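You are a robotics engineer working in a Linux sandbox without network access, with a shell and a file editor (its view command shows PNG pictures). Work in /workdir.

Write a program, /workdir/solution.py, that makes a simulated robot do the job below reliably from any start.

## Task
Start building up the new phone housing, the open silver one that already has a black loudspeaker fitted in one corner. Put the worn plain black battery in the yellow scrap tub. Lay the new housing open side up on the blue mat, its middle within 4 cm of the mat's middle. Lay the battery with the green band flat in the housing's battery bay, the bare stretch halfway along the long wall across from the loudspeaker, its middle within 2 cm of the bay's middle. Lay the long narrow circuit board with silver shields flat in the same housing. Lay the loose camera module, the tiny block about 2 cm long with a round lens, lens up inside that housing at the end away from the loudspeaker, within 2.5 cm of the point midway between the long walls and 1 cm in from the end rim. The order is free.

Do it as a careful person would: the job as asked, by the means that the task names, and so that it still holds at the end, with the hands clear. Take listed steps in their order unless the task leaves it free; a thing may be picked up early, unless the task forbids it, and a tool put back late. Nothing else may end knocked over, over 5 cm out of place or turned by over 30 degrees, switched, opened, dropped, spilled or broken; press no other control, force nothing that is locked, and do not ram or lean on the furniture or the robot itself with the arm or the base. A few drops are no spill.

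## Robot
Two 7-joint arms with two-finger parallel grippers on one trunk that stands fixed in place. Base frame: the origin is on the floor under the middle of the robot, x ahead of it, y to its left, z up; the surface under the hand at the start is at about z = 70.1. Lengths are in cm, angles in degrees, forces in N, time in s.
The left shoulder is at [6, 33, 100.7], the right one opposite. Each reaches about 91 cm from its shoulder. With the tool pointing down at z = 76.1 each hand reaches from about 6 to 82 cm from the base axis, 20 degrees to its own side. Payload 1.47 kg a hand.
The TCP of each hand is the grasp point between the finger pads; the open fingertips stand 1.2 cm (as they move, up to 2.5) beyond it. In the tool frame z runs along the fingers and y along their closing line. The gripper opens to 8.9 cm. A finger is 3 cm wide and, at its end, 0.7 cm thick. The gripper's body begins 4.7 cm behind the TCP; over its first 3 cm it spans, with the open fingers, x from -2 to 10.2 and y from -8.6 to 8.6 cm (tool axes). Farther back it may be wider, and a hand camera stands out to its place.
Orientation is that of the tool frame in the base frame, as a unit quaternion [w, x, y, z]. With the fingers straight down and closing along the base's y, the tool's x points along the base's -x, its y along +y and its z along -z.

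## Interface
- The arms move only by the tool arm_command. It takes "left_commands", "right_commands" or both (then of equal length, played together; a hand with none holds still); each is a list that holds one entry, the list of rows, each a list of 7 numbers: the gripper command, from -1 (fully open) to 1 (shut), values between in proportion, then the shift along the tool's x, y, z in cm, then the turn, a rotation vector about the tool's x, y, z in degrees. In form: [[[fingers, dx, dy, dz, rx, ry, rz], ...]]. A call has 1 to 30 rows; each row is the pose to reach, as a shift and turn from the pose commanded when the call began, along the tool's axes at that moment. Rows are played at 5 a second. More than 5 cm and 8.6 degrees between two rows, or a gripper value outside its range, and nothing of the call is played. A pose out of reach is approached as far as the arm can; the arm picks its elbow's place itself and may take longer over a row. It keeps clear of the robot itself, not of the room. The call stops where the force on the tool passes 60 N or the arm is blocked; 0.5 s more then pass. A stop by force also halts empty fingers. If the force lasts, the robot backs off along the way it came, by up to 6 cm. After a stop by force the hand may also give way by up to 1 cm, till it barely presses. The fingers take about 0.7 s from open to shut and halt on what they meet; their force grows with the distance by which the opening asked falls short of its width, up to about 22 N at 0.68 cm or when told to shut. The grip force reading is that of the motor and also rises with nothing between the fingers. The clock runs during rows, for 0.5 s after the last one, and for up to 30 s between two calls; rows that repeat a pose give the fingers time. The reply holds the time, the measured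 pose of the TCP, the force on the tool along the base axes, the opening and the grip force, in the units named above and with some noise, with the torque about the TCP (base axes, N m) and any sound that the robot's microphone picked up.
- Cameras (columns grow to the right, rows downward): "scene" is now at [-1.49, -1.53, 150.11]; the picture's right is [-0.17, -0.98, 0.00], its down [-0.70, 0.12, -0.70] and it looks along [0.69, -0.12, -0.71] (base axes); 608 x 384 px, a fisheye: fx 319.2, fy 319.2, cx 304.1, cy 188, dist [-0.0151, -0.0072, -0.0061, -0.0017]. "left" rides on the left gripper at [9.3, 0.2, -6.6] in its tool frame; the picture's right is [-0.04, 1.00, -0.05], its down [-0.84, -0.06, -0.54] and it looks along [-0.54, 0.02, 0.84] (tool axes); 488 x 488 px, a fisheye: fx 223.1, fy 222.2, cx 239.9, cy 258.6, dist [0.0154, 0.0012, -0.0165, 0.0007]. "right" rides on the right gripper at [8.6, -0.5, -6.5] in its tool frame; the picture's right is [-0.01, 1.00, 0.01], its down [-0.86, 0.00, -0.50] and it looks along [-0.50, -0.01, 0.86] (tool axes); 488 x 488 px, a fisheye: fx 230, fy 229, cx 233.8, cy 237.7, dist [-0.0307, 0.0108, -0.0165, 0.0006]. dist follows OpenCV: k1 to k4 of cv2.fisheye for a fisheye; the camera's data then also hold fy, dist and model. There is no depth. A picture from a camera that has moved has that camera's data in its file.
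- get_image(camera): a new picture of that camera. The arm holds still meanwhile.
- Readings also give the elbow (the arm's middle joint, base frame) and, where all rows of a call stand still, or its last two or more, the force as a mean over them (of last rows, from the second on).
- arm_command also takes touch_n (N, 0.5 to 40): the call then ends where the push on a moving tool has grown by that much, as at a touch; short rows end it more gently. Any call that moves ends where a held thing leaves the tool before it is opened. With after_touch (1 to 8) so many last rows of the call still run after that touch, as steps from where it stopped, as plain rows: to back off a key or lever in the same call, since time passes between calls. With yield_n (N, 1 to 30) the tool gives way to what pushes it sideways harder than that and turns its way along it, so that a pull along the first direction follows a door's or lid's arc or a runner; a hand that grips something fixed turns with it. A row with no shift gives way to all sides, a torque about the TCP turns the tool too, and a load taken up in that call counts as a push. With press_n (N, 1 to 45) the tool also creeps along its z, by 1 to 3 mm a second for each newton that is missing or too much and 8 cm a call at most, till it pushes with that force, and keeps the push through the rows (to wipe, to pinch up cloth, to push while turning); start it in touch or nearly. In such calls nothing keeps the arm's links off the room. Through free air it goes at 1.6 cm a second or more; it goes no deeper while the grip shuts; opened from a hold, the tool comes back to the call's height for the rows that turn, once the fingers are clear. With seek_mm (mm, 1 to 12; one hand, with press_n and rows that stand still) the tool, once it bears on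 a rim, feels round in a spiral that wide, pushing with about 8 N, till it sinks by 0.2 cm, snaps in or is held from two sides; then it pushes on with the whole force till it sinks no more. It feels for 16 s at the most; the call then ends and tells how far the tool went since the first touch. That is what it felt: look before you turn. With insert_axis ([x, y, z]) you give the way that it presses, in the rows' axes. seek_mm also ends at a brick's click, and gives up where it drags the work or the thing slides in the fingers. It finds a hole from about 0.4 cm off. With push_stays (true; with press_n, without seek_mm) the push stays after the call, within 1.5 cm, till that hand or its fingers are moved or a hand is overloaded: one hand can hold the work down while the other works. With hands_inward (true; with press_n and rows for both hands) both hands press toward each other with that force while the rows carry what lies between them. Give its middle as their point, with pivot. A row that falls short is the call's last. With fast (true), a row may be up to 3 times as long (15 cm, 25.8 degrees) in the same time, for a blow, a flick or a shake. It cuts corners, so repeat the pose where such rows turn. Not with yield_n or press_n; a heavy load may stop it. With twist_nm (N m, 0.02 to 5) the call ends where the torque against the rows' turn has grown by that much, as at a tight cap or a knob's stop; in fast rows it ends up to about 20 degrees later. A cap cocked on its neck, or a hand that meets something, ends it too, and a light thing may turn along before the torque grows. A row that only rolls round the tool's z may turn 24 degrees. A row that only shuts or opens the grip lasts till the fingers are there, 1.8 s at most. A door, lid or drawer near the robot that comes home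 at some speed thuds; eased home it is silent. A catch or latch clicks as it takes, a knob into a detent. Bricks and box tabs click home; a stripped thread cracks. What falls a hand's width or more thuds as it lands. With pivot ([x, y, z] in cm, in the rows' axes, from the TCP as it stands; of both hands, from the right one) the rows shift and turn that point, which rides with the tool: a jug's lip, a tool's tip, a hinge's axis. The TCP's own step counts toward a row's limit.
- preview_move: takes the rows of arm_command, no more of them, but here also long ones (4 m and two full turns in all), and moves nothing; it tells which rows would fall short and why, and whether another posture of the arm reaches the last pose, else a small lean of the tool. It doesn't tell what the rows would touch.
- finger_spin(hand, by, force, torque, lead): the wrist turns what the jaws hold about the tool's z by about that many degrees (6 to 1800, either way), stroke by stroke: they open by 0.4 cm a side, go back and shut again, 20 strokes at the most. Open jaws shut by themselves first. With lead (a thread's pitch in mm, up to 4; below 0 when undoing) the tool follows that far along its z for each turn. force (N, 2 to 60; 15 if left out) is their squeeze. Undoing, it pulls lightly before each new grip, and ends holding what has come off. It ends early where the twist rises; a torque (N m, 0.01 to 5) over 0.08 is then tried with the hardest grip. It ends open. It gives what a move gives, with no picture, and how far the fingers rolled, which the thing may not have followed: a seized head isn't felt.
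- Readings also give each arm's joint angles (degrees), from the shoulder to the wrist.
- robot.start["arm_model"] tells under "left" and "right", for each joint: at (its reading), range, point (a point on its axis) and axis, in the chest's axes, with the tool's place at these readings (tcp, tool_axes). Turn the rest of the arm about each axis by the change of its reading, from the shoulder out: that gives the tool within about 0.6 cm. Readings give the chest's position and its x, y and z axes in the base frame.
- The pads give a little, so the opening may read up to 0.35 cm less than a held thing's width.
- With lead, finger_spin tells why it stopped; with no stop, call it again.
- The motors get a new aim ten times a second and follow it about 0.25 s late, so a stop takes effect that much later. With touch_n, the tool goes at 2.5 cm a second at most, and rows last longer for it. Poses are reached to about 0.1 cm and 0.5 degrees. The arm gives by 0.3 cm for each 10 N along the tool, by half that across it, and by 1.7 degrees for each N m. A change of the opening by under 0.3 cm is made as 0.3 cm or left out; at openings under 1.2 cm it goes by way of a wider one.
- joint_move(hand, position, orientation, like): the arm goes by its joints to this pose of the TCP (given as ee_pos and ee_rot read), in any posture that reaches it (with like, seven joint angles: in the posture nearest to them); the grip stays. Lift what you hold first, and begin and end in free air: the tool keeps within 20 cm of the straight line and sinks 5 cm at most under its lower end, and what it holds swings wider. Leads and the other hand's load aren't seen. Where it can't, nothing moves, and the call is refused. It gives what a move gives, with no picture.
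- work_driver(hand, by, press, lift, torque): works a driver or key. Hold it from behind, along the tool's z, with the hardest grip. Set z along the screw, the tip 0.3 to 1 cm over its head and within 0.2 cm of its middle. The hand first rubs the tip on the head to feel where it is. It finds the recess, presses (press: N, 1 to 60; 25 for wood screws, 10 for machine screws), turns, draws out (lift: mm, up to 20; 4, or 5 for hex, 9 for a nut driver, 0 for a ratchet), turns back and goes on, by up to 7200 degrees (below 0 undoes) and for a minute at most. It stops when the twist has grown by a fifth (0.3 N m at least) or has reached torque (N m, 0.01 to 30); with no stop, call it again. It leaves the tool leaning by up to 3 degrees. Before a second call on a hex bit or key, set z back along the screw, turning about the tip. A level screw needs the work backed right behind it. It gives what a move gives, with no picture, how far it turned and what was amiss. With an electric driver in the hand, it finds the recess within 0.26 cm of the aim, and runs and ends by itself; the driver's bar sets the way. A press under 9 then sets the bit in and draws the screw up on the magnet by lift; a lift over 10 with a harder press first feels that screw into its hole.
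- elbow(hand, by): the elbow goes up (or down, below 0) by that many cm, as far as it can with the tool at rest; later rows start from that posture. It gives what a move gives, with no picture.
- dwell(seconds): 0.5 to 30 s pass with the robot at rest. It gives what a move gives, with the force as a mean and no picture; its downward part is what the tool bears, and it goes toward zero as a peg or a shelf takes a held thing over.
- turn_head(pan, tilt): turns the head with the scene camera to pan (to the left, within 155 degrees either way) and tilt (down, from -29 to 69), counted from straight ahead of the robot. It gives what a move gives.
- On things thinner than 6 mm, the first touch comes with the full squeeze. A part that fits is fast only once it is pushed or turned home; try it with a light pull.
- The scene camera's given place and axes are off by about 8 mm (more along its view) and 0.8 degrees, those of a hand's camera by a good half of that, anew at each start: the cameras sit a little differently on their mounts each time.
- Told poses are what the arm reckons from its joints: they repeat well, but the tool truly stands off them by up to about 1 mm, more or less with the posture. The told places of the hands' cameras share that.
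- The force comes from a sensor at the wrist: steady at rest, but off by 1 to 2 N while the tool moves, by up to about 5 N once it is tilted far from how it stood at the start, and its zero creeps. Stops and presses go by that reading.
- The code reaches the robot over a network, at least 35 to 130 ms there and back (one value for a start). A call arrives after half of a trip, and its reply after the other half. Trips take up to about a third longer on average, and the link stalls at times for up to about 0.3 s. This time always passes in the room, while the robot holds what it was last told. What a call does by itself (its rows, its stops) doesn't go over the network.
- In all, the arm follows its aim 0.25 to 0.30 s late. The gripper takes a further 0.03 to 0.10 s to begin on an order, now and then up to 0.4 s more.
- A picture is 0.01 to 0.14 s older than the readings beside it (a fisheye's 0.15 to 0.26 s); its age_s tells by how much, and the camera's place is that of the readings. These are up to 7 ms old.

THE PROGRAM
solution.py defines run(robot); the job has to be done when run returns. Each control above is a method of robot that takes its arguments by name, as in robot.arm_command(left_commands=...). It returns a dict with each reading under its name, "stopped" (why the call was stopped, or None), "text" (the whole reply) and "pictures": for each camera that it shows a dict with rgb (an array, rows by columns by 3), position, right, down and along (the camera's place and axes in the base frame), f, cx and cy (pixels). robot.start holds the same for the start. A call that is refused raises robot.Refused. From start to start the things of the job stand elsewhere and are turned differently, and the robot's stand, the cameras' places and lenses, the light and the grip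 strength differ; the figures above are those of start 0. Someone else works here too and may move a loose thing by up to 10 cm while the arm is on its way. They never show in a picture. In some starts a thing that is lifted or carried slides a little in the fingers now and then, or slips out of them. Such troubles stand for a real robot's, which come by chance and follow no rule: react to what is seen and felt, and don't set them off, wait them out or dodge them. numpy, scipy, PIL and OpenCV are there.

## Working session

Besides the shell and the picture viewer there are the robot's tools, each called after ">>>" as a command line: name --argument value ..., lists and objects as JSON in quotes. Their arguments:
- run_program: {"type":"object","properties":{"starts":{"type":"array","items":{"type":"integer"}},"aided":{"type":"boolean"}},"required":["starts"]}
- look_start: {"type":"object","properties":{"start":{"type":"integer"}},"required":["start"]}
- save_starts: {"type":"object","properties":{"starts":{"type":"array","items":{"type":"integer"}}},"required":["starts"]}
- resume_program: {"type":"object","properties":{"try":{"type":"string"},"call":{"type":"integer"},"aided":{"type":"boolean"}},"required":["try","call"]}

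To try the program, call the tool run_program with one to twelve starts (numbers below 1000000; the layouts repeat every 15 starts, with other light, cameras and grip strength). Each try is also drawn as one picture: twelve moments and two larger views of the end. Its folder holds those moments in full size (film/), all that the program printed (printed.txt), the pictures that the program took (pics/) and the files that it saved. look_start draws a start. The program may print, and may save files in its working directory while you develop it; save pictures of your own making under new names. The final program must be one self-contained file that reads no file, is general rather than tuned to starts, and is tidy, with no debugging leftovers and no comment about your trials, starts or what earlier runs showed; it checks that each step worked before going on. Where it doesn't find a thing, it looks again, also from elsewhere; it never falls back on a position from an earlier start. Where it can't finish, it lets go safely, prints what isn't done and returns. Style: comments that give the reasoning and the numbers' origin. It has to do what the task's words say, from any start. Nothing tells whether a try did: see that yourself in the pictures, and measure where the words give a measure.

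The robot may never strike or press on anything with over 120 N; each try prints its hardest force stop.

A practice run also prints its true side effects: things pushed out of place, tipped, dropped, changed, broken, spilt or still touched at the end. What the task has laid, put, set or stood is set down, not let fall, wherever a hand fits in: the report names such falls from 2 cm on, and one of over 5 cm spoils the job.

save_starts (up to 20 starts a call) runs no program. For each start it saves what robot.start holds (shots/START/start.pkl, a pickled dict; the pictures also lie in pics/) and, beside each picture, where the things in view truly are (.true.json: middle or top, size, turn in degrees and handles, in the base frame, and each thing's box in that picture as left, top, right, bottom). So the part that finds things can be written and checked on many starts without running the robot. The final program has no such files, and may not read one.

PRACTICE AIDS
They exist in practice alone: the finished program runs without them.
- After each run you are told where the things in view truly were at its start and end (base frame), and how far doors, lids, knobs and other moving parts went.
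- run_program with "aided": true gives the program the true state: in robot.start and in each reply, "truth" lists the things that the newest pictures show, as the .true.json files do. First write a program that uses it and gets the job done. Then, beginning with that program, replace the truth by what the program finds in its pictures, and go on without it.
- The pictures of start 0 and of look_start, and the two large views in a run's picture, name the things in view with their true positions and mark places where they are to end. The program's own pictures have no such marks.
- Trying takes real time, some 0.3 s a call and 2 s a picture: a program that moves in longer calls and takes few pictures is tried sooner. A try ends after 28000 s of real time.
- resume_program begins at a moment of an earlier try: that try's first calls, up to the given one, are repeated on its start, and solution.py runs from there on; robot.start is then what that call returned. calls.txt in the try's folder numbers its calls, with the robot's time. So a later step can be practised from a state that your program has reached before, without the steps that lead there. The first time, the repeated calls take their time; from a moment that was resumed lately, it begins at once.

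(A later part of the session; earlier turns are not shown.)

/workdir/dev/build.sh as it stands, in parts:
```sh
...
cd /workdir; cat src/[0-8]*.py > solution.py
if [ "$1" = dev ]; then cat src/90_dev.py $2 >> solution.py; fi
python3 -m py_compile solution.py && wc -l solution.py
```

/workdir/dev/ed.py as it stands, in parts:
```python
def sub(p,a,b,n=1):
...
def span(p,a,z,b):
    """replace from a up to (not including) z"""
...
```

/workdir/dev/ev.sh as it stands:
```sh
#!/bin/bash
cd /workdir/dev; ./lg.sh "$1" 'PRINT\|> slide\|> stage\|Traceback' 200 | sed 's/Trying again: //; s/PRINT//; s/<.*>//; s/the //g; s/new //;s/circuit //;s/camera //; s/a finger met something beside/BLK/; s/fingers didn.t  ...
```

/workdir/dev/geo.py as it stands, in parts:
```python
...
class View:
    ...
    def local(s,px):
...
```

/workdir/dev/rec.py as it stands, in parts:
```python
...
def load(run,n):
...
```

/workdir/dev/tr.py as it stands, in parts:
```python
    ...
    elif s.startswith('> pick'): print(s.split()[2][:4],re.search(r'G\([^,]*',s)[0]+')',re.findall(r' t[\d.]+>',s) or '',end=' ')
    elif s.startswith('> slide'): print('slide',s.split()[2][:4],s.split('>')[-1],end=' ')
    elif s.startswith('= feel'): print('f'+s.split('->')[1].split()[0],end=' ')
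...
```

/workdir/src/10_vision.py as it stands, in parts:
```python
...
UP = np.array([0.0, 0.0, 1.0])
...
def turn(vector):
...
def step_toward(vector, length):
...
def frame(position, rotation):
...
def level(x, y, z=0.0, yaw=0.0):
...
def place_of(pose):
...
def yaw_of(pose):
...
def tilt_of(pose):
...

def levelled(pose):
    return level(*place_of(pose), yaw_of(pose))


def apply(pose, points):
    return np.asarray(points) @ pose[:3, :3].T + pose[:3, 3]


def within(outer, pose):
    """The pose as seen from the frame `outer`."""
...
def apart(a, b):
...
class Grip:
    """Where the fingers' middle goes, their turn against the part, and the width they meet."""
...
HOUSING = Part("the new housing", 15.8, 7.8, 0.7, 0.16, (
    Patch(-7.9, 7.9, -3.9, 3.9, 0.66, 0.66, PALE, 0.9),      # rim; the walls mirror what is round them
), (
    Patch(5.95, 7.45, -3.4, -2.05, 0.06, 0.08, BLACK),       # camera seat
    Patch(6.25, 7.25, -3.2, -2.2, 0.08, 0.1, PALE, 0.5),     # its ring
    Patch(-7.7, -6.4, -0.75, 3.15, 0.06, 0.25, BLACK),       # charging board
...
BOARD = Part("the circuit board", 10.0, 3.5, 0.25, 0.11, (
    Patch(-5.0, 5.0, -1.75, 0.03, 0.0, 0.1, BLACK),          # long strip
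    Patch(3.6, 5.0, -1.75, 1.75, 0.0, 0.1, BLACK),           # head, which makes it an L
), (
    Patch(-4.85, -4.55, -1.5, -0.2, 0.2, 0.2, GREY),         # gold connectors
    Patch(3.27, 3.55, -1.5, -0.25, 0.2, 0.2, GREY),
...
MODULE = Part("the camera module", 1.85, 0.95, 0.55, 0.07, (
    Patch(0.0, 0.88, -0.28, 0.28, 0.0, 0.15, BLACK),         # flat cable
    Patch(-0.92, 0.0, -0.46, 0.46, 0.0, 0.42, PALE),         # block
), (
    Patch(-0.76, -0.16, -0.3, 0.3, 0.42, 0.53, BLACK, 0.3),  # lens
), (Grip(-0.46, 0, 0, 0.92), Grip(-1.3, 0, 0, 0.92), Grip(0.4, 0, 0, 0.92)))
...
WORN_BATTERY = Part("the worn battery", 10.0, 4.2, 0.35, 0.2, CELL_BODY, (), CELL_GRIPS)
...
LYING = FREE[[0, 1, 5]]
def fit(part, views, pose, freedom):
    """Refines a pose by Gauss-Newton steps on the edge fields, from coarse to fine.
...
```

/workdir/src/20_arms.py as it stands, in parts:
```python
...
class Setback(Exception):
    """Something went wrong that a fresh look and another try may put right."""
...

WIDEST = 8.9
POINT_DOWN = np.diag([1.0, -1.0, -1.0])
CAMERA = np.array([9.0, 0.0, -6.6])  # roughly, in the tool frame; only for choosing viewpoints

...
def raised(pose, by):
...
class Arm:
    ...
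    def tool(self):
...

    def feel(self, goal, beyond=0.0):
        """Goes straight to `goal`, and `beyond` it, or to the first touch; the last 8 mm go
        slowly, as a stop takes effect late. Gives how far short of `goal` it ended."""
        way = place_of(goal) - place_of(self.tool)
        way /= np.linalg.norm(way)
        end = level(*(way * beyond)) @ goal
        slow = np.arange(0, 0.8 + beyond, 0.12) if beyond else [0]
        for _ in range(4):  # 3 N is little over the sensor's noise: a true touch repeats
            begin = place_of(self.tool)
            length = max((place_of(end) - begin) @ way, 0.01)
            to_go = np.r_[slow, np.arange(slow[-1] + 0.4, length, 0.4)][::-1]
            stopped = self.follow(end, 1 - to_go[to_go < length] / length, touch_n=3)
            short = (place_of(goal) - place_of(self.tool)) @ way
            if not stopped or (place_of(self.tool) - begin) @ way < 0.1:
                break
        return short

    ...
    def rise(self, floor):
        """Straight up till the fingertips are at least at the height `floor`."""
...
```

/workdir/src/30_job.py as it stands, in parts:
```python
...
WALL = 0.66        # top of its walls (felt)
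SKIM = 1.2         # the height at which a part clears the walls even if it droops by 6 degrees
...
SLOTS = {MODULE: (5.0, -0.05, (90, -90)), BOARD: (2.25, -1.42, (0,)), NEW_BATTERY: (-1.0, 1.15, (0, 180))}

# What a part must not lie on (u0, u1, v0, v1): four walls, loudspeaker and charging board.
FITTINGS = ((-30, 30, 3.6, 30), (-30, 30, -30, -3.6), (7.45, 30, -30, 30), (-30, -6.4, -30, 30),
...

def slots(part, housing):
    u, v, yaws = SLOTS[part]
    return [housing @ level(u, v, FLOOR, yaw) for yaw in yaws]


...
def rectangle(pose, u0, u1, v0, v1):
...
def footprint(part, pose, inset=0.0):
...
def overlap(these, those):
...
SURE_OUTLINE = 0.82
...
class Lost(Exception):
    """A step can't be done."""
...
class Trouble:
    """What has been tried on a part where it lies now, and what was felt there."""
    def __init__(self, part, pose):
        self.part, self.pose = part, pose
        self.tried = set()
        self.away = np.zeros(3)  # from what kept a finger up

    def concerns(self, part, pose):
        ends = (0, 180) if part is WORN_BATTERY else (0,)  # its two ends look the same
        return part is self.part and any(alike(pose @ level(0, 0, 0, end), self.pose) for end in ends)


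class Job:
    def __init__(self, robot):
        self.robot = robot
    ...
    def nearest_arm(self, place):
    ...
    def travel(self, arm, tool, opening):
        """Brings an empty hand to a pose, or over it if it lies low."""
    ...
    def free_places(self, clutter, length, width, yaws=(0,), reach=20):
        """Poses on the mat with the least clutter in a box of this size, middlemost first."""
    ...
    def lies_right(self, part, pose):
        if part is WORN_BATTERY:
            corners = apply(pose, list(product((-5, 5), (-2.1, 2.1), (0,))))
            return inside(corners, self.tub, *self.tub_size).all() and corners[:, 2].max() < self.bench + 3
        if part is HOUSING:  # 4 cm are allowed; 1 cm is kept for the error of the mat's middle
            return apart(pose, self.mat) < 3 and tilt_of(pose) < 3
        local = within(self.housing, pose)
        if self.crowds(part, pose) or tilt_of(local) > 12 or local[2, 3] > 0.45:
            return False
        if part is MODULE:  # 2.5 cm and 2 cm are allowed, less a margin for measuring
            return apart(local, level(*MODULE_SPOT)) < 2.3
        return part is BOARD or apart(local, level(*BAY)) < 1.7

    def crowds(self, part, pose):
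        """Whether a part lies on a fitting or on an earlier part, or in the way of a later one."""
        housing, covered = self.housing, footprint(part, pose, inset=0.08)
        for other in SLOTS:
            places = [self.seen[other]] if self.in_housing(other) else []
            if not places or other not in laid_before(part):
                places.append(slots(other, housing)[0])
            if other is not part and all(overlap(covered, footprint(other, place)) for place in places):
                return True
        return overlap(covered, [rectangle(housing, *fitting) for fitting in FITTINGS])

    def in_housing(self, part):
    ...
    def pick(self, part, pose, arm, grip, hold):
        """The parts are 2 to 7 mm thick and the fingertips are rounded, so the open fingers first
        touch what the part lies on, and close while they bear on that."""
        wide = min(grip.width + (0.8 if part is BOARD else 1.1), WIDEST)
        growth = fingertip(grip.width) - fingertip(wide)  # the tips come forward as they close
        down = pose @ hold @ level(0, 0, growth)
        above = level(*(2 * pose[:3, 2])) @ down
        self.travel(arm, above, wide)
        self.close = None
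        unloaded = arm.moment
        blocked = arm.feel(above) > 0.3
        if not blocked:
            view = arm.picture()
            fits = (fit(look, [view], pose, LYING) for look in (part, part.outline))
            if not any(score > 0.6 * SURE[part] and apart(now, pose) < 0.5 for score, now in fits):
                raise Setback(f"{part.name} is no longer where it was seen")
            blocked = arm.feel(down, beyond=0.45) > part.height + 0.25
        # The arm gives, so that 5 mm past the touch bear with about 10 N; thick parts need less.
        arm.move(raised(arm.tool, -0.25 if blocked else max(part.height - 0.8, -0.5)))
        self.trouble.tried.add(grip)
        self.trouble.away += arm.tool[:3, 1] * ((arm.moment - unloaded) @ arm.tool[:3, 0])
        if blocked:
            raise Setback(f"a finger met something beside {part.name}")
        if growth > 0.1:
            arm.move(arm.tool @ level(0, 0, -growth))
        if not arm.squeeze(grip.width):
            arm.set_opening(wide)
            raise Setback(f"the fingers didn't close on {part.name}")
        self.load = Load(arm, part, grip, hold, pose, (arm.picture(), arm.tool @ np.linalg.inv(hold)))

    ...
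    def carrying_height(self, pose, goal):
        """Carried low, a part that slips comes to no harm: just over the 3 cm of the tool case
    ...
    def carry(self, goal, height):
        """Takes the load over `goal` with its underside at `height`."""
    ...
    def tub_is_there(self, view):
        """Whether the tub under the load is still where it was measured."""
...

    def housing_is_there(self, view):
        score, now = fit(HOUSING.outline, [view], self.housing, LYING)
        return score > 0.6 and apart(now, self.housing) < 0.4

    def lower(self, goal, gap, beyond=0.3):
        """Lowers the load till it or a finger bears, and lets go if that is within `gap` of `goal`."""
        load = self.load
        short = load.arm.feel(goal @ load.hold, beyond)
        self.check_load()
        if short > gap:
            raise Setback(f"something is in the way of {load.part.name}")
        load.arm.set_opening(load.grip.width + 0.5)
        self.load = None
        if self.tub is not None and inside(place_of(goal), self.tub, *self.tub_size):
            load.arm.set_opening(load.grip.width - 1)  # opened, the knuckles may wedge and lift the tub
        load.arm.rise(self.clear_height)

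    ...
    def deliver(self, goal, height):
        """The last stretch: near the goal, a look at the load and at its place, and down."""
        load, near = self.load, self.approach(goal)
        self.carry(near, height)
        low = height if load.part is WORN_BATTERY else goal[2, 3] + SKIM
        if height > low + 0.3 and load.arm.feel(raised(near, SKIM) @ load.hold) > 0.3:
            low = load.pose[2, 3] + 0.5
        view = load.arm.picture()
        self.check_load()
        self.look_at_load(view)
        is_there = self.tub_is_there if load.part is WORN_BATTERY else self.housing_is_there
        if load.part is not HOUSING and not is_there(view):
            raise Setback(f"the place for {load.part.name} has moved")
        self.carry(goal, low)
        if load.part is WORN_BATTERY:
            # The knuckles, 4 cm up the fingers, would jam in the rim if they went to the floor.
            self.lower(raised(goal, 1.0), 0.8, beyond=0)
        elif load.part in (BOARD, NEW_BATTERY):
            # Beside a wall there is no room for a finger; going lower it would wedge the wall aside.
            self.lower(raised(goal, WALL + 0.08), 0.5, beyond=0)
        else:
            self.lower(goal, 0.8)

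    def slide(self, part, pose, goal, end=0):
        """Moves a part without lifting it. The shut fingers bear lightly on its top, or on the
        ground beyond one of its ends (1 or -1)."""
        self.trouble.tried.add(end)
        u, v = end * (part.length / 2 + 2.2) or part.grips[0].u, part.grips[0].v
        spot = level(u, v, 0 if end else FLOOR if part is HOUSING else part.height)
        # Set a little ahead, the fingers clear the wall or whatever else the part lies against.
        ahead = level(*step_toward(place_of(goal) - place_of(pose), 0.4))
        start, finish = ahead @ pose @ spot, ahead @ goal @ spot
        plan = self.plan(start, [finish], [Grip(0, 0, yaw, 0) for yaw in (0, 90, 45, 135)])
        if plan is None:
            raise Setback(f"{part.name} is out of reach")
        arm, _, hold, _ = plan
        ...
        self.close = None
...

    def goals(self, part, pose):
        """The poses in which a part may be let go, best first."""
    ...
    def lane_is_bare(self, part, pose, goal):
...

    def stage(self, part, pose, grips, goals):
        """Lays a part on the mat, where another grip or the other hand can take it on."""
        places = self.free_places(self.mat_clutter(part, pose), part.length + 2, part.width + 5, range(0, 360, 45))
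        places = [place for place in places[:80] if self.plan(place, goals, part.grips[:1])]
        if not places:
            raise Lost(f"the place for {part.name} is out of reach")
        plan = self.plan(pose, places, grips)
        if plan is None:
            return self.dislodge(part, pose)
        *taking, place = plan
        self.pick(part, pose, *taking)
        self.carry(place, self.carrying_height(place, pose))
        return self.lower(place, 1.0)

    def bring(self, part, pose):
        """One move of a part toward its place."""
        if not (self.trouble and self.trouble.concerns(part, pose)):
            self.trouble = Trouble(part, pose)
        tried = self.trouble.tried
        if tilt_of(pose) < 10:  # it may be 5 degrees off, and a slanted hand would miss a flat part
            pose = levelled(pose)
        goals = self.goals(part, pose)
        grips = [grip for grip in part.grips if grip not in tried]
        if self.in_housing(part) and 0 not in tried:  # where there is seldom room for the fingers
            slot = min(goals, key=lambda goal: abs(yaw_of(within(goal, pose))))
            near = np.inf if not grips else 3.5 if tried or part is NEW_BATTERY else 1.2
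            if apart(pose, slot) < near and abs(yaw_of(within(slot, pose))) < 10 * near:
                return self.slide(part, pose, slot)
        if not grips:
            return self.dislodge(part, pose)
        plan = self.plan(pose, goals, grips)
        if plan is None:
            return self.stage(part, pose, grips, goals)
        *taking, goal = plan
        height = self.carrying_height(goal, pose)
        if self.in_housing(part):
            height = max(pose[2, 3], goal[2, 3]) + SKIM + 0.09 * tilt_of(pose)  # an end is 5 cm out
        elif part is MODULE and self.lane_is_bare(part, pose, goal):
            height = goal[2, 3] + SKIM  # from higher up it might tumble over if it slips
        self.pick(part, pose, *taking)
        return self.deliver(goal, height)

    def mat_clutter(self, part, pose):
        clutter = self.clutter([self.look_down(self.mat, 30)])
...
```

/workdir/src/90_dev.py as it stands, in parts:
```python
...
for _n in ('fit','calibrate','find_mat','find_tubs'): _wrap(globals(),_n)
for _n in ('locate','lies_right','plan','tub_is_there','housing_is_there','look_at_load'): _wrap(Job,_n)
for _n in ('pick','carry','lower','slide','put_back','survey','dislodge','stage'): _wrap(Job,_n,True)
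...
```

```bash
cd /workdir && cp -r src src_v020 && cd dev && cat > e21.py <<'EOF'
from ed import *
span(J,'# What a part must not lie on','def slots(','''# What neither a part nor a finger may rest on (u0, u1, v0, v1).
WALLS = ((-7.9, 7.9, 3.72, 3.9), (-7.9, 7.9, -3.9, -3.72), (7.7, 7.9, -3.9, 3.9), (-7.9, -7.7, -3.9, 3.9))
FITTINGS = ((-7.7, -6.4, -3.7, 3.7), (-7.7, -3.05, -3.7, -1.3))  # charging board and loudspeaker


''')
sub(J,"        return overlap(covered, [rectangle(housing, *fitting) for fitting in FITTINGS])\n",
'''        return overlap(covered, [rectangle(housing, *box) for box in WALLS + FITTINGS])

    def has_room(self, part, pose, grip):
        """Whether both fingers would come down clear of the housing's walls and of what is in it."""
        if part not in SLOTS:
            return True
        middle, edge = pose @ level(grip.u, grip.v), grip.width / 2
        fingers = [rectangle(middle, -1.4, 1.4, side * (edge - 0.1), side * (edge + 0.9)) for side in (1, -1)]
        taken = [rectangle(self.housing, *box) for box in WALLS + FITTINGS]
        for other in filter(self.in_housing, set(SLOTS) - {part}):
            taken += footprint(other, self.seen[other])
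        return not overlap(fingers, taken)
''')
sub(J,'''        if self.crowds(part, pose) or tilt_of(local) > 12 or local[2, 3] > 0.45:
            return False
''','''        flat = 12 if part is BOARD else 6  # the board's head lies on a screw boss, at 5 degrees
        if not self.in_housing(part) or self.crowds(part, pose) or tilt_of(local) > flat or local[2, 3] > 0.45:
            return False
''')
span(J,'    def slide(self','    def goals(self','''    def push(self, part, pose, heading, distance):
        """Pushes a part along itself (heading 0 or 180) or across with the back of one finger,
        the hand rolled to hold up the other. Stroke by stroke the finger feels its way down off
        whatever it first stands on. The housing is towed by its wall, with shut fingers inside it."""
        self.trouble.tried.add(heading)
        grip = part.grips[0]
        half = (grip.width if heading % 180 else part.length) / 2
        opening, roll, edge, gap = (0, 0, half, 2.2) if part is HOUSING else (3.5, 10, -half, 0.25)
        track = levelled(pose @ level(0, grip.v, 0, heading) @ level(edge - gap, 0))
        finger = frame([-FINGER / 2, 0, 0], turn([0, roll, 0]))
        plan = self.plan(track @ finger, [track @ level(gap + distance, 0) @ finger],
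                         [Grip(-(opening + FINGER) / 2, 0, 90, opening)])
        if plan is None:
            raise Setback(f"{part.name} is out of reach")
        arm, _, hold, _ = plan
        self.travel(arm, track @ finger @ hold, opening)
        self.close, self.seen[part] = None, level(*track[:3, 0] * distance) @ pose
        walls = [rectangle(self.housing, *wall) for wall in WALLS if part in SLOTS]
        marks, height = np.linspace(0, gap + distance, int((gap + distance) / 0.7) + 2), 0
        for begin, end in zip(marks, marks[1:]):
            down, ahead = (track @ level(mark, 0) @ finger @ hold for mark in (begin, end))
            lowest = height - 0.5
            if overlap([rectangle(track, begin - FINGER / 2, marks[-1], -1.5, 1.5)], walls):
                lowest = max(lowest, self.mat[2, 3] + WALL + 0.05 - track[2, 3])
            arm.feel(raised(down, lowest + 0.01), beyond=0.01, way=-UP)
            height = arm.tool[2, 3] - down[2, 3]
            if arm.feel(raised(ahead, height)) > 0.3:  # pushing harder would drag the mat along
                raise Setback(f"{part.name} has caught on something")
        arm.rise(self.clear_height)

    def pushes(self, part, pose, slot):
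        """The (heading, distance) not yet tried, best first: toward the part's slot if it is in
        the housing, else away from what hinders the fingers, or into reach."""
        least = 2
        if part is HOUSING:
            way = step_toward(place_of(self.mat) - place_of(pose), 3)
        elif self.in_housing(part):
            way, least = place_of(slot) - place_of(pose), 0.4
        elif not self.has_room(part, pose, part.grips[0]):
            way = step_toward(place_of(pose) - place_of(self.housing), 2)
        elif self.trouble.away.any():
            way = step_toward(self.trouble.away, 2)
        else:
            way = step_toward(self.nearest_arm(pose).shoulder - place_of(pose), 4)
        shares = {heading: way @ (pose @ level(0, 0, 0, heading))[:3, 0] for heading in (90, -90, 0, 180)}
        return [(heading, np.clip(shares[heading], least, 4)) for heading in sorted(shares, key=shares.get)[::-1]
                if heading not in self.trouble.tried]

''')
span(J,'    def stage(self','    def mat_clutter(','''    def stage(self, part, pose, grips, goals):
        """Lays a part on the mat, where another grip or the other hand can take it on."""
        places = self.free_places(self.mat_clutter(part, pose), part.length + 2, part.width + 5, range(0, 360, 45))
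        places = [place for place in places[:80] if self.plan(place, goals, part.grips[:1])]
        if not places:
            raise Lost(f"the place for {part.name} is out of reach")
        plan = self.plan(pose, places, grips)
        if plan is None:
            self.trouble.tried.update(grips)
            raise Setback(f"{part.name} lies too far out to be gripped")
        *taking, place = plan
        self.pick(part, pose, *taking)
        self.carry(place, self.carrying_height(place, pose))
        self.lower(place, 1.0)

    def bring(self, part, pose):
        """One move of a part toward its place."""
        if not (self.trouble and self.trouble.concerns(part, pose)):
            self.trouble = Trouble(part, pose)
        goals = self.goals(part, pose)
        pushes = self.pushes(part, pose, goals[0])
        untried = [grip for grip in part.grips if grip not in self.trouble.tried]
        grips = [grip for grip in untried if self.has_room(part, pose, grip)]
        if not grips and len(pushes) < 4:  # a push hasn't helped, so the fingers must squeeze in
            grips = untried
        if not grips and not pushes:
            self.trouble = None
            raise Setback(f"{part.name} doesn't budge")
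        if not grips:
            skew = min((yaw_of(within(pose, goal)) for goal in goals), key=abs)
            squared = self.in_housing(part) and abs(skew) < 10  # the flat finger turns it that way
            return self.push(part, pose @ level(0, 0, 0, skew * squared), *pushes[0])
        if tilt_of(pose) < 8:  # it may be 4 degrees off, and a slanted hand would miss a flat part
            pose = levelled(pose)
        plan = self.plan(pose, goals, grips)
        if plan is None:
            return self.stage(part, pose, grips, goals)
        *taking, goal = plan
        height = self.carrying_height(goal, pose)
        if self.in_housing(part):
            height = max(pose[2, 3], goal[2, 3]) + SKIM + 0.09 * tilt_of(pose)  # an end is 5 cm out
        elif part is MODULE and self.lane_is_bare(part, pose, goal):
            height = goal[2, 3] + SKIM  # from higher up it might tumble over if it slips
        self.pick(part, pose, *taking)
        return self.deliver(goal, height)

''')
span(J,'    def housing_is_there(','    def lower(','''    def housing_shift(self, view):
        """How the housing has moved since it was measured: a finger beside its wall can nudge it."""
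        before = self.housing
        score, now = fit(HOUSING.outline, [view], before, LYING)
        if score > 0.6 and apart(now, before) < 0.3:  # one slanted view tells no finer
            return np.eye(4)
        if score < SURE_OUTLINE:
            raise Setback(f"{HOUSING.name} has moved")
        self.seen[HOUSING] = now
        return now @ np.linalg.inv(before)

''')
span(J,'        is_there = self.tub_is_there','        self.carry(goal, low)','''        if load.part in SLOTS:
            goal = self.housing_shift(view) @ goal
        elif load.part is WORN_BATTERY and not self.tub_is_there(view):
            raise Setback("the tub has moved")
''')
sub(A,'''    def feel(self, goal, beyond=0.0):''','''    def feel(self, goal, beyond=0.0, way=None):''')
sub(A,'''        way = place_of(goal) - place_of(self.tool)
        way /= np.linalg.norm(way)
''','''        if way is None:
            way = place_of(goal) - place_of(self.tool)
            way /= np.linalg.norm(way)
''')
sub(A,"WIDEST = 8.9\n","WIDEST = 8.9\nFINGER = 0.7  # thickness at the tip\n")
sub('90_dev.py',"'housing_is_there'","'housing_shift'")
sub('90_dev.py',"'slide'","'push'")
EOF
python3 e21.py && sed -i "s/> slide/> push/g; s/print('slide',s.split()\[2\]\[:4\]/print('push',s.split()[2][:4]/" tr.py ev.sh && cd .. && dev/build.sh dev dev/x7.py
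```

```text
1649 solution.py
```

```bash
cd /workdir/dev && cat > e22.py <<'EOF'
from ed import *
span(A,'    def feel(self','        for _ in range(4):  # 3 N','''    def feel(self, goal, beyond=0.0):
        """Goes straight to `goal`, and `beyond` it, or to the first touch; the last 8 mm go
        slowly, as a stop takes effect late. Gives how far short of `goal` it ended."""
        way = place_of(goal) - place_of(self.tool)
        way /= np.linalg.norm(way)
        end = level(*(way * beyond)) @ goal
        slow = np.arange(0, 0.8 + beyond, 0.12)
''')
span(J,'    def push(self','    def goals(self','''    def push(self, part, pose, heading, distance):
        """Pushes a part along itself (heading 0 or 180) or across with the back of one finger,
        the hand rolled to hold up the other. Stroke by stroke the finger feels its way down off
        whatever it first stands on. The housing is towed by its wall, with shut fingers inside it."""
        grip = part.grips[0]
        half = (grip.width if heading % 180 else part.length) / 2
        opening, roll, edge, gap = (0, 0, half, 2.2) if part is HOUSING else (3.5, 10, -half, 0.25)
        track = levelled(pose @ level(0, grip.v, 0, heading) @ level(edge - gap, 0))
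        finger = frame([-FINGER / 2, 0, 0], turn([0, roll, 0]))
        plan = self.plan(track @ finger, [track @ level(gap + distance, 0) @ finger],
                         [Grip(-(opening + FINGER) / 2, 0, 90, opening)])
        if plan is None:
            raise Setback(f"{part.name} is out of reach")
        arm, _, hold, _ = plan
        self.travel(arm, track @ finger @ hold, opening)
        self.close, self.seen[part] = None, level(*track[:3, 0] * distance) @ pose
        walls = [rectangle(self.housing, *wall) for wall in WALLS if part in SLOTS]
        marks, height = np.linspace(0, gap + distance, int((gap + distance) / 0.7) + 2), 0
        for begin, end in zip(marks, marks[1:]):
            here, ahead = (track @ level(mark, 0) @ finger @ hold for mark in (begin, end))
            lowest = height - 0.5
            if overlap([rectangle(track, begin - FINGER / 2, marks[-1], -1.5, 1.5)], walls):
                lowest = max(lowest, self.mat[2, 3] + WALL + 0.05 - track[2, 3])
            if arm.tool[2, 3] > here[2, 3] + lowest + 0.15:
                arm.feel(raised(here, lowest))
                height = arm.tool[2, 3] - here[2, 3]
            if arm.feel(raised(ahead, height)) > 0.3:  # pushing harder would drag the mat along
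                raise Setback(f"{part.name} has caught on something")
        arm.rise(self.clear_height)

    def pushes(self, part, pose, slot):
        """The four pushes as (heading, distance wanted), best first: toward the part's slot if
        it is in the housing, else away from what hinders the fingers, or into reach."""
        if part is HOUSING:
            way = step_toward(place_of(self.mat) - place_of(pose), 3)
        elif self.in_housing(part):
            way = place_of(slot) - place_of(pose)
        elif not self.has_room(part, pose, part.grips[0]):
            way = step_toward(place_of(pose) - place_of(self.housing), 2)
        elif self.trouble.away.any():
            way = step_toward(self.trouble.away, 2)
        else:
            way = step_toward(self.nearest_arm(pose).shoulder - place_of(pose), 4)
        return sorted(((heading, way @ (pose @ level(0, 0, 0, heading))[:3, 0]) for heading in (90, -90, 0, 180)),
                      key=lambda push: -push[1])

''')
span(J,'    def bring(self','        plan = self.plan(pose, goals, grips)','''    def bring(self, part, pose):
        """One move of a part toward its place: a grip with room for the fingers, else a push that
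        helps, else a grip that has to squeeze in, else any push."""
        if not (self.trouble and self.trouble.concerns(part, pose)):
            self.trouble = Trouble(part, pose)
        trouble, goals = self.trouble, self.goals(part, pose)
        pushes = [push for push in self.pushes(part, pose, goals[0]) if not trouble.has_pushed(*push)]
        untried = [grip for grip in part.grips if grip not in trouble.grips]
        roomy = [grip for grip in untried if self.has_room(part, pose, grip)]
        if roomy or (untried and all(distance < 0.25 for _, distance in pushes)):
            # A seen tilt may be 4 degrees off, so each new grip slants the hand differently.
            self.lift(part, levelled(pose, by=(4, 0, 8)[len(trouble.grips)]), roomy or untried, goals)
        elif pushes:
            heading, distance = pushes[0]
            trouble.pushes.append(pushes[0])
            skew = min((yaw_of(within(pose, goal)) for goal in goals), key=abs)
            if self.in_housing(part) and abs(skew) < 10:  # the flat finger squares it with its slot
                pose = pose @ level(0, 0, 0, skew)
            self.push(part, pose, heading, np.clip(distance, 0.4 if self.in_housing(part) else 2, 4))
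        else:
            self.trouble = None
            raise Setback(f"{part.name} doesn't budge")

    def lift(self, part, pose, grips, goals):
''')
sub(J,"            self.trouble.tried.update(grips)\n","            self.trouble.grips.update(grips)\n")
sub(J,"self.trouble.tried.add(grip)","self.trouble.grips.add(grip)")
sub(J,"        self.tried = set()\n","        self.grips, self.pushes = set(), []\n")
sub(J,'''self.pose) for end in ends)
''','''self.pose) for end in ends)

    def has_pushed(self, heading, distance):
        return any(way == heading and abs(wanted - distance) < 0.25 for way, wanted in self.pushes)
''')
span(V,'def levelled(','def apply(','''def levelled(pose, by=180):
    """The pose with its tilt lessened by up to this angle."""
    axis = np.cross(pose[:3, 2], UP)
    lessen = turn(axis / max(np.linalg.norm(axis), 1e-9) * min(by, tilt_of(pose)))
    return frame(place_of(pose), lessen @ pose[:3, :3])


''')
EOF
python3 e22.py && cd .. && dev/build.sh dev dev/x7.py; grep -n "tried" src/30_job.py
```

```text
1657 solution.py
88:    """What has been tried on a part where it lies now, and what was felt there."""
619:        untried = [grip for grip in part.grips if grip not in trouble.grips]
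620:        roomy = [grip for grip in untried if self.has_room(part, pose, grip)]
621:        if roomy or (untried and all(distance < 0.25 for _, distance in pushes)):
623:            self.lift(part, levelled(pose, by=(4, 0, 8)[len(trouble.grips)]), roomy or untried, goals)
```

>>> run_program --starts '[151,152,155,157,158,160]' --aided true

```text
start 151: the program ran to its end; ended at 896 s after 603 calls; force stops 0; side effects: none; picture: runs/021_start151/film.png
truly, at the start (base frame, cm): worn phone battery middle [49.4, 0.2, 70.3], turned 81.0 degrees; scrap tub top [68.3, -29.3, 70.2], turned -40.0 degrees; new phone housing middle [39.5, 28.5, 73.3], turned -78.0 degrees; blue silicone mat middle [46.5, 12.0, 70.1], turned -91.0 degrees; new phone battery middle [70.4, -15.8, 70.0], turned -96.0 degrees; new housing battery bay top [38.6, 29.6, 73.0], turned -78.0 degrees; logic board middle [72.3, 8.5, 70.0], turned -174.0 degrees; camera module middle [58.8, 20.1, 70.4], turned -85.0 degrees; new housing bracket seat top [46.0, 30.3, 73.1], turned -78.0 degrees; yellow scrap tub middle [68.3, -29.3, 72.0], turned -40.0 degrees; tool case lid middle [40.7, 28.0, 72.8], turned to -0.0 degrees (shut 0.0, open 178.0); cracked loudspeaker middle [34.8, 25.1, 73.2], turned -78.0 degrees; small red and white brush middle [44.9, 24.9, 70.7], turned 101.0 degrees; bamboo probe stick middle [44.6, 25.6, 70.6], turned 103.0 degrees; clear tool case middle [40.7, 28.1, 71.2], turned -79.0 degrees; new charging board middle [32.4, 28.0, 73.2], turned -78.0 degrees
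truly, at the end (base frame, cm): worn phone battery middle [68.1, -29.4, 70.4], turned 141.0 degrees; scrap tub top [68.3, -29.3, 70.2], turned -40.0 degrees; new phone housing middle [47.2, 11.4, 70.4], turned 165.0 degrees; blue silicone mat middle [46.5, 12.0, 70.1], turned -91.0 degrees; new phone battery middle [48.5, 12.2, 70.4], turned -16.0 degrees; new housing battery bay top [48.6, 11.6, 70.2], turned 165.0 degrees; logic board middle [45.1, 9.7, 70.4], turned 163.0 degrees; camera module middle [46.9, 6.1, 70.5], turned -111.0 degrees; new housing bracket seat top [45.8, 4.8, 70.2], turned 165.0 degrees; tool case lid middle [40.7, 27.9, 72.8], turned to -0.0 degrees (shut 0.0, open 178.0); ribbed driver swivel cap middle [37.0, 28.0, 70.9], turned to 0.0 degrees (shut 0.0, open 360.0); teal driver swivel cap middle [36.8, 26.7, 70.9], turned to -0.0 degrees (shut 0.0, open 360.0); ribbed silver screwdriver middle [42.8, 30.4, 71.0], turned -68.0 degrees; faceted driver swivel cap middle [35.8, 25.1, 70.9], turned to 0.0 degrees (shut 0.0, open 360.0); teal screwdriver middle [42.6, 28.9, 70.9], turned -69.0 degrees; clear tool case middle [40.7, 28.0, 71.2], turned -79.0 degrees
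truly, parts that move: tool case lid turns from 0 (shut) to 178 (open) degrees: -0 at the start, -0 to -0 on the way, -0 at the end; tweezer leg turns from 0 (shut) to 3 (open) degrees: -0 at the start, -0 to -0 on the way, -0 at the end; black ringed driver swivel cap turns from 0 (shut) to 360 (open) degrees: -0 at the start, -0 to -0 on the way, -0 at the end; clear drawer slides from -42 (shut) to 130 (open) mm: 0 at the start, 0 to 0 on the way, 0 at the end; blue ringed driver swivel cap turns from 0 (shut) to 360 (open) degrees: 0 at the start, 0 to 0 on the way, 0 at the end; spray bottle trigger turns from 0 (shut) to 20 (open) degrees: -0 at the start, -0 to -0 on the way, -0 at the end; faceted driver swivel cap turns from 0 (shut) to 360 (open) degrees: 0 at the start, 0 to 0 on the way, 0 at the end; extractor rotor turns from 0 (shut) to 360 (open) degrees: -0 at the start, -0 to -0 on the way, -0 at the end
Done: all five parts were seen in their places.

start 152: the program ran to its end; ended at 597 s after 456 calls; force stops 1, the hardest at 126 N; side effects: none; picture: runs/021_start152/film.png
truly, at the start (base frame, cm): worn phone battery middle [50.1, -0.8, 71.0], turned -90.0 degrees; scrap tub top [65.7, -21.5, 71.0], turned 113.0 degrees; new phone housing middle [43.1, 28.5, 74.1], turned -77.0 degrees; blue silicone mat middle [47.6, 11.3, 70.9], turned -94.0 degrees; new phone battery middle [72.3, 5.2, 70.8], turned -99.0 degrees; new housing battery bay top [42.2, 29.6, 73.8], turned -77.0 degrees; logic board middle [70.8, 13.0, 70.7], turned -113.0 degrees; camera module middle [60.1, 18.9, 71.1], turned -75.0 degrees; new housing bracket seat top [49.6, 30.4, 73.9], turned -77.0 degrees; brass screwdriver with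 a blue ring middle [44.5, -6.9, 71.6], turned -80.0 degrees; blue ringed driver swivel cap middle [38.4, -8.0, 71.6], turned to 0.0 degrees (shut 0.0, open 360.0); tweezer leg middle [36.6, -9.4, 71.4], turned to -0.0 degrees (shut 0.0, open 3.0); curved tweezers middle [37.5, -9.5, 71.1], turned -27.0 degrees; cable bracket middle [58.5, -2.3, 71.0], turned -81.0 degrees; tool case lid middle [44.4, 28.0, 73.5], turned to -0.0 degrees (shut 0.0, open 178.0); new charging board middle [36.1, 27.9, 74.0], turned -77.0 degrees
truly, at the end (base frame, cm): worn phone battery middle [65.6, -21.4, 71.2], turned -69.0 degrees; scrap tub top [65.7, -21.4, 71.0], turned 113.0 degrees; new phone housing middle [48.5, 11.4, 71.2], turned -169.0 degrees; blue silicone mat middle [47.6, 11.3, 70.9], turned -94.0 degrees; new phone battery middle [49.4, 12.7, 71.1], turned -169.0 degrees; new housing battery bay top [49.7, 12.2, 71.0], turned -169.0 degrees; logic board middle [47.2, 8.9, 71.2], turned -167.0 degrees; camera module middle [48.9, 6.3, 71.2], turned -77.0 degrees; new housing bracket seat top [50.3, 4.8, 71.0], turned -169.0 degrees; tool case lid middle [44.5, 27.9, 73.5], turned to -0.0 degrees (shut 0.0, open 178.0); ribbed driver swivel cap middle [40.7, 27.9, 71.7], turned to 0.0 degrees (shut 0.0, open 360.0); teal driver swivel cap middle [40.5, 26.5, 71.7], turned to -0.0 degrees (shut 0.0, open 360.0); faceted driver swivel cap middle [39.5, 24.9, 71.6], turned to -0.0 degrees (shut 0.0, open 360.0); ribbed silver screwdriver middle [46.5, 30.3, 71.8], turned -67.0 degrees; clear tool case middle [44.5, 28.0, 72.0], turned -78.0 degrees; teal screwdriver middle [46.3, 28.9, 71.7], turned -68.0 degrees
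truly, parts that move: blue ringed driver swivel cap turns from 0 (shut) to 360 (open) degrees: 0 at the start, 0 to 0 on the way, 0 at the end; tweezer leg turns from 0 (shut) to 3 (open) degrees: -0 at the start, -0 to -0 on the way, -0 at the end; tool case lid turns from 0 (shut) to 178 (open) degrees: -0 at the start, -0 to -0 on the way, -0 at the end; faceted driver swivel cap turns from 0 (shut) to 360 (open) degrees: 0 at the start, 0 to 0 on the way, -0 at the end; black ringed driver swivel cap turns from 0 (shut) to 360 (open) degrees: -0 at the start, -0 to -0 on the way, 0 at the end; clear drawer slides from -42 (shut) to 130 (open) mm: 0 at the start, 0 to 0 on the way, 0 at the end; teal driver swivel cap turns from 0 (shut) to 360 (open) degrees: -0 at the start, -0 to -0 on the way, -0 at the end; ribbed driver swivel cap turns from 0 (shut) to 360 (open) degrees: 0 at the start, 0 to 0 on the way, 0 at the end
Done: all five parts were seen in their places.

start 155: the program ran to its end; ended at 533 s after 379 calls; force stops 0; side effects: none; picture: runs/021_start155/film.png
truly, at the start (base frame, cm): worn phone battery middle [54.0, -6.8, 71.7], turned -91.0 degrees; scrap tub top [65.2, -37.7, 71.7], turned -100.0 degrees; new phone housing middle [45.5, 22.1, 74.7], turned -83.0 degrees; blue silicone mat middle [51.4, 5.5, 71.5], turned -95.0 degrees; new phone battery middle [76.8, -0.7, 71.4], turned -78.0 degrees; new housing battery bay top [44.7, 23.3, 74.5], turned -83.0 degrees; logic board middle [80.6, 5.0, 71.4], turned 74.0 degrees; new housing bracket seat top [52.2, 23.4, 74.5], turned -83.0 degrees; new charging board middle [38.4, 22.2, 74.6], turned -83.0 degrees; cracked loudspeaker middle [40.5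, 19.1, 74.6], turned -83.0 degrees; tool case lid middle [46.7, 21.5, 74.2], turned to -0.0 degrees (shut 0.0, open 178.0); brass screwdriver with a blue ring middle [48.1, -12.7, 72.2], turned -81.0 degrees; tweezer leg middle [40.1, -15.1, 72.1], turned to -0.0 degrees (shut 0.0, open 3.0); curved tweezers middle [41.0, -15.2, 71.8], turned -28.0 degrees; faceted silver screwdriver middle [47.6, 20.4, 72.3], turned -78.0 degrees; clear tool case middle [46.7, 21.6, 72.6], turned -84.0 degrees
truly, at the end (base frame, cm): worn phone battery middle [65.1, -37.6, 71.8], turned -102.0 degrees; scrap tub top [65.2, -37.7, 71.7], turned -101.0 degrees; new phone housing middle [51.5, 5.7, 71.9], turned -170.0 degrees; blue silicone mat middle [51.4, 5.5, 71.5], turned -95.0 degrees; new phone battery middle [52.3, 6.9, 71.9], turned 10.0 degrees; new housing battery bay top [52.6, 6.5, 71.6], turned -170.0 degrees; logic board middle [50.3, 3.2, 71.9], turned -169.0 degrees; camera module middle [52.4, 0.8, 71.9], turned 101.0 degrees; new housing bracket seat top [53.1, -1.0, 71.6], turned -170.0 degrees; tool case lid middle [46.7, 21.4, 74.2], turned to -0.0 degrees (shut 0.0, open 178.0); teal driver swivel cap middle [42.7, 20.5, 72.3], turned to -0.0 degrees (shut 0.0, open 360.0); faceted driver swivel cap middle [41.5, 19.0, 72.3], turned to 0.0 degrees (shut 0.0, open 360.0); ribbed silver screwdriver middle [49.0, 23.7, 72.4], turned -73.0 degrees; pale green cable tie middle [47.0, 32.9, 68.5], turned 134.0 degrees; clear tool case middle [46.7, 21.5, 72.6], turned -84.0 degrees; teal screwdriver middle [48.7, 22.3, 72.4], turned -74.0 degrees
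truly, parts that move: tool case lid turns from 0 (shut) to 178 (open) degrees: -0 at the start, -0 to -0 on the way, -0 at the end; tweezer leg turns from 0 (shut) to 3 (open) degrees: -0 at the start, -0 to -0 on the way, -0 at the end; black ringed driver swivel cap turns from 0 (shut) to 360 (open) degrees: -0 at the start, -0 to -0 on the way, -0 at the end; clear drawer slides from -42 (shut) to 130 (open) mm: 0 at the start, 0 to 0 on the way, 0 at the end; blue ringed driver swivel cap turns from 0 (shut) to 360 (open) degrees: 0 at the start, 0 to 0 on the way, 0 at the end; faceted driver swivel cap turns from 0 (shut) to 360 (open) degrees: 0 at the start, 0 to 0 on the way, 0 at the end; teal driver swivel cap turns from 0 (shut) to 360 (open) degrees: -0 at the start, -0 to -0 on the way, -0 at the end; ribbed driver swivel cap turns from 0 (shut) to 360 (open) degrees: 0 at the start, 0 to 0 on the way, 0 at the end
Done: all five parts were seen in their places.

start 157: the program ran to its end; ended at 677 s after 444 calls; force stops 0; side effects: none; picture: runs/021_start157/film.png
truly, at the start (base frame, cm): worn phone battery middle [55.0, 0.7, 70.8], turned 83.0 degrees; scrap tub top [78.2, -28.6, 70.7], turned 9.0 degrees; new phone housing middle [46.3, 28.8, 73.8], turned -77.0 degrees; blue silicone mat middle [52.2, 12.8, 70.6], turned -89.0 degrees; new phone battery middle [78.9, 4.2, 70.5], turned -93.0 degrees; new housing battery bay top [45.4, 29.9, 73.5], turned -77.0 degrees; logic board middle [77.8, 15.3, 70.5], turned 128.0 degrees; new housing bracket seat top [52.8, 30.7, 73.6], turned -77.0 degrees; blue ringed driver swivel cap middle [44.6, -7.2, 71.3], turned to 0.0 degrees (shut 0.0, open 360.0); brass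 screwdriver with a blue ring middle [50.6, -5.6, 71.3], turned -75.0 degrees; tweezer leg middle [42.8, -8.7, 71.2], turned to -0.0 degrees (shut 0.0, open 3.0); curved tweezers middle [43.7, -8.8, 70.8], turned -23.0 degrees; tool case lid middle [47.5, 28.3, 73.2], turned to -0.0 degrees (shut 0.0, open 178.0); black ringed driver swivel cap middle [39.1, 10.4, 71.3], turned to -0.0 degrees (shut 0.0, open 360.0); bamboo probe stick middle [51.4, 25.9, 71.1], turned 103.0 degrees; faceted silver screwdriver middle [48.5, 27.3, 71.4], turned -73.0 degrees
truly, at the end (base frame, cm): worn phone battery middle [78.4, -28.4, 70.9], turned 10.0 degrees; new phone housing middle [51.8, 12.7, 70.9], turned -166.0 degrees; blue silicone mat middle [52.2, 12.8, 70.6], turned -89.0 degrees; new phone battery middle [53.0, 14.1, 70.9], turned -166.0 degrees; new housing battery bay top [52.9, 13.6, 70.7], turned -166.0 degrees; logic board middle [50.8, 9.8, 70.9], turned -167.0 degrees; camera module middle [52.6, 7.8, 71.0], turned 167.0 degrees; new housing bracket seat top [53.9, 6.2, 70.7], turned -166.0 degrees; tool case lid middle [47.5, 28.2, 73.2], turned to -0.0 degrees (shut 0.0, open 178.0); ribbed driver swivel cap middle [43.8, 28.3, 71.4], turned to 0.0 degrees (shut 0.0, open 360.0); teal driver swivel cap middle [43.6, 27.0, 71.4], turned to -0.0 degrees (shut 0.0, open 360.0); faceted driver swivel cap middle [42.6, 25.3, 71.4], turned to 0.0 degrees (shut 0.0, open 360.0); ribbed silver screwdriver middle [49.6, 30.7, 71.5], turned -68.0 degrees; clear tool case middle [47.5, 28.3, 71.7], turned -79.0 degrees; teal screwdriver middle [49.4, 29.2, 71.4], turned -69.0 degrees; faceted silver screwdriver middle [48.5, 27.2, 71.4], turned -73.0 degrees
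truly, parts that move: blue ringed driver swivel cap turns from 0 (shut) to 360 (open) degrees: 0 at the start, 0 to 0 on the way, 0 at the end; tweezer leg turns from 0 (shut) to 3 (open) degrees: -0 at the start, -0 to -0 on the way, -0 at the end; tool case lid turns from 0 (shut) to 178 (open) degrees: -0 at the start, -0 to -0 on the way, -0 at the end; black ringed driver swivel cap turns from 0 (shut) to 360 (open) degrees: -0 at the start, -0 to -0 on the way, -0 at the end; faceted driver swivel cap turns from 0 (shut) to 360 (open) degrees: 0 at the start, 0 to 0 on the way, 0 at the end; clear drawer slides from -42 (shut) to 130 (open) mm: 0 at the start, 0 to 0 on the way, 0 at the end; extractor rotor turns from 0 (shut) to 360 (open) degrees: -0 at the start, -0 to -0 on the way, -0 at the end; teal driver swivel cap turns from 0 (shut) to 360 (open) degrees: -0 at the start, -0 to -0 on the way, -0 at the end
Done: all five parts were seen in their places.

start 158: the program ran to its end; ended at 872 s after 651 calls; force stops 0; side effects: none; picture: runs/021_start158/film.png
truly, at the start (base frame, cm): worn phone battery middle [44.2, 1.9, 71.4], turned 91.0 degrees; scrap tub top [63.8, -28.8, 71.4], turned -44.0 degrees; new phone housing middle [36.8, 30.1, 74.3], turned -84.0 degrees; blue silicone mat middle [41.4, 14.4, 71.2], turned -90.0 degrees; new phone battery middle [85.7, -7.3, 71.1], turned -63.0 degrees; new housing battery bay top [36.1, 31.3, 74.0], turned -84.0 degrees; logic board middle [64.1, -1.9, 71.1], turned 54.0 degrees; camera module middle [53.4, 22.7, 71.5], turned 114.0 degrees; new housing bracket seat top [43.5, 31.2, 74.0], turned -84.0 degrees; tool case lid middle [38.0, 29.5, 73.8], turned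 to -0.0 degrees (shut 0.0, open 178.0); bamboo probe stick middle [41.5, 26.6, 71.6], turned 96.0 degrees; small red and white brush middle [41.7, 25.9, 71.8], turned 95.0 degrees; faceted silver screwdriver middle [38.8, 28.3, 71.9], turned -80.0 degrees; new loudspeaker middle [53.1, 29.7, 71.4], turned 1.0 degrees; clear tool case middle [38.0, 29.6, 72.2], turned -86.0 degrees; cracked loudspeaker middle [31.7, 27.3, 74.2], turned -84.0 degrees
truly, at the end (base frame, cm): worn phone battery middle [63.9, -28.8, 71.5], turned 136.0 degrees; scrap tub top [63.9, -28.8, 71.4], turned -44.0 degrees; new phone housing middle [41.9, 13.9, 71.6], turned -165.0 degrees; blue silicone mat middle [41.5, 14.4, 71.2], turned -90.0 degrees; new phone battery middle [42.7, 15.2, 71.5], turned 15.0 degrees; new housing battery bay top [43.0, 14.8, 71.3], turned -165.0 degrees; logic board middle [40.9, 11.5, 71.6], turned -164.0 degrees; camera module middle [43.3, 9.2, 71.6], turned 105.0 degrees; new housing bracket seat top [44.1, 7.4, 71.3], turned -165.0 degrees; tool case lid middle [38.0, 29.5, 73.8], turned to -0.0 degrees (shut 0.0, open 178.0); ribbed driver swivel cap middle [34.3, 30.0, 71.9], turned to -0.1 degrees (shut 0.0, open 360.0); teal driver swivel cap middle [33.9, 28.7, 71.9], turned to -0.1 degrees (shut 0.0, open 360.0); ribbed silver screwdriver middle [40.3, 31.6, 71.9], turned -75.0 degrees; teal screwdriver middle [39.9, 30.2, 71.9], turned -75.0 degrees; faceted driver swivel cap middle [32.7, 27.2, 71.9], turned to 0.0 degrees (shut 0.0, open 360.0); clear tool case middle [38.0, 29.5, 72.2], turned -85.0 degrees
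truly, parts that move: tool case lid turns from 0 (shut) to 178 (open) degrees: -0 at the start, -0 to -0 on the way, -0 at the end; faceted driver swivel cap turns from 0 (shut) to 360 (open) degrees: -0 at the start, -0 to -0 on the way, 0 at the end; black ringed driver swivel cap turns from 0 (shut) to 360 (open) degrees: -0 at the start, -0 to -0 on the way, -0 at the end; blue ringed driver swivel cap turns from 0 (shut) to 360 (open) degrees: 0 at the start, 0 to 0 on the way, -0 at the end; tweezer leg turns from 0 (shut) to 3 (open) degrees: -0 at the start, -0 to -0 on the way, -0 at the end; extractor rotor turns from 0 (shut) to 360 (open) degrees: -0 at the start, -0 to -0 on the way, -0 at the end; clear drawer slides from -42 (shut) to 130 (open) mm: 0 at the start, 0 to 0 on the way, 0 at the end; teal driver swivel cap turns from 0 (shut) to 360 (open) degrees: -0.1 at the start, -0.1 to -0.1 on the way, -0.1 at the end
Done: all five parts were seen in their places.

start 160: the program ran to its end; ended at 570 s after 389 calls; force stops 0; side effects: none; picture: runs/021_start160/film.png
truly, at the start (base frame, cm): worn phone battery middle [55.2, -8.8, 71.3], turned -93.0 degrees; scrap tub top [73.7, -31.9, 71.3], turned 69.0 degrees; new phone housing middle [49.8, 21.8, 74.3], turned -89.0 degrees; blue silicone mat middle [53.3, 3.6, 71.1], turned -97.0 degrees; new phone battery middle [76.8, -6.9, 71.1], turned -82.0 degrees; new housing battery bay top [49.1, 23.1, 74.1], turned -89.0 degrees; logic board middle [76.2, 0.5, 71.0], turned -133.0 degrees; new housing bracket seat top [56.5, 22.3, 74.1], turned -89.0 degrees; tool case lid middle [50.9, 21.0, 73.8], turned to -0.0 degrees (shut 0.0, open 178.0); cracked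 loudspeaker middle [44.5, 19.4, 74.2], turned -89.0 degrees; faceted silver screwdriver middle [51.6, 19.8, 72.0], turned -85.0 degrees; clear tool case middle [50.9, 21.1, 72.2], turned -91.0 degrees; new charging board middle [42.7, 22.7, 74.3], turned -89.0 degrees; small red and white brush middle [54.3, 17.2, 71.7], turned 90.0 degrees; new loudspeaker middle [66.7, 17.3, 71.3], turned -6.0 degrees; blue ringed driver swivel cap middle [43.1, -15.2, 71.8], turned to 0.0 degrees (shut 0.0, open 360.0)
truly, at the end (base frame, cm): worn phone battery middle [73.6, -31.9, 71.5], turned -111.0 degrees; scrap tub top [73.7, -31.9, 71.3], turned 69.0 degrees; new phone housing middle [53.1, 3.4, 71.5], turned -169.0 degrees; blue silicone mat middle [53.3, 3.6, 71.1], turned -97.0 degrees; new phone battery middle [53.9, 4.4, 71.4], turned 9.0 degrees; new housing battery bay top [54.2, 4.2, 71.2], turned -169.0 degrees; logic board middle [52.0, 1.0, 71.5], turned -171.0 degrees; camera module middle [53.5, -1.4, 71.5], turned 97.0 degrees; new housing bracket seat top [54.7, -3.3, 71.2], turned -169.0 degrees; ribbed driver swivel cap middle [47.2, 21.8, 72.0], turned to -0.0 degrees (shut 0.0, open 360.0); teal driver swivel cap middle [46.7, 20.6, 72.0], turned to -0.0 degrees (shut 0.0, open 360.0); tool case lid middle [50.9, 21.0, 73.8], turned to -0.0 degrees (shut 0.0, open 178.0); faceted driver swivel cap middle [45.4, 19.2, 71.9], turned to -0.0 degrees (shut 0.0, open 360.0); tweezer leg middle [41.2, -16.6, 71.7], turned to -0.0 degrees (shut 0.0, open 3.0); curved tweezers middle [42.1, -16.7, 71.4], turned -30.0 degrees; pale green cable tie middle [49.8, 31.1, 68.1], turned 132.0 degrees
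truly, parts that move: tool case lid turns from 0 (shut) to 178 (open) degrees: -0 at the start, -0 to -0 on the way, -0 at the end; blue ringed driver swivel cap turns from 0 (shut) to 360 (open) degrees: 0 at the start, 0 to 0 on the way, 0 at the end; tweezer leg turns from 0 (shut) to 3 (open) degrees: -0 at the start, -0 to -0 on the way, -0 at the end; black ringed driver swivel cap turns from 0 (shut) to 360 (open) degrees: -0 at the start, -0 to -0 on the way, -0 at the end; clear drawer slides from -42 (shut) to 130 (open) mm: 0 at the start, 0 to 0 on the way, 0 at the end; faceted driver swivel cap turns from 0 (shut) to 360 (open) degrees: -0 at the start, -0 to -0 on the way, -0 at the end; teal driver swivel cap turns from 0 (shut) to 360 (open) degrees: -0 at the start, -0 to -0 on the way, -0 at the end; ribbed driver swivel cap turns from 0 (shut) to 360 (open) degrees: -0 at the start, -0 to -0 on the way, -0 at the end
Done: all five parts were seen in their places.
```

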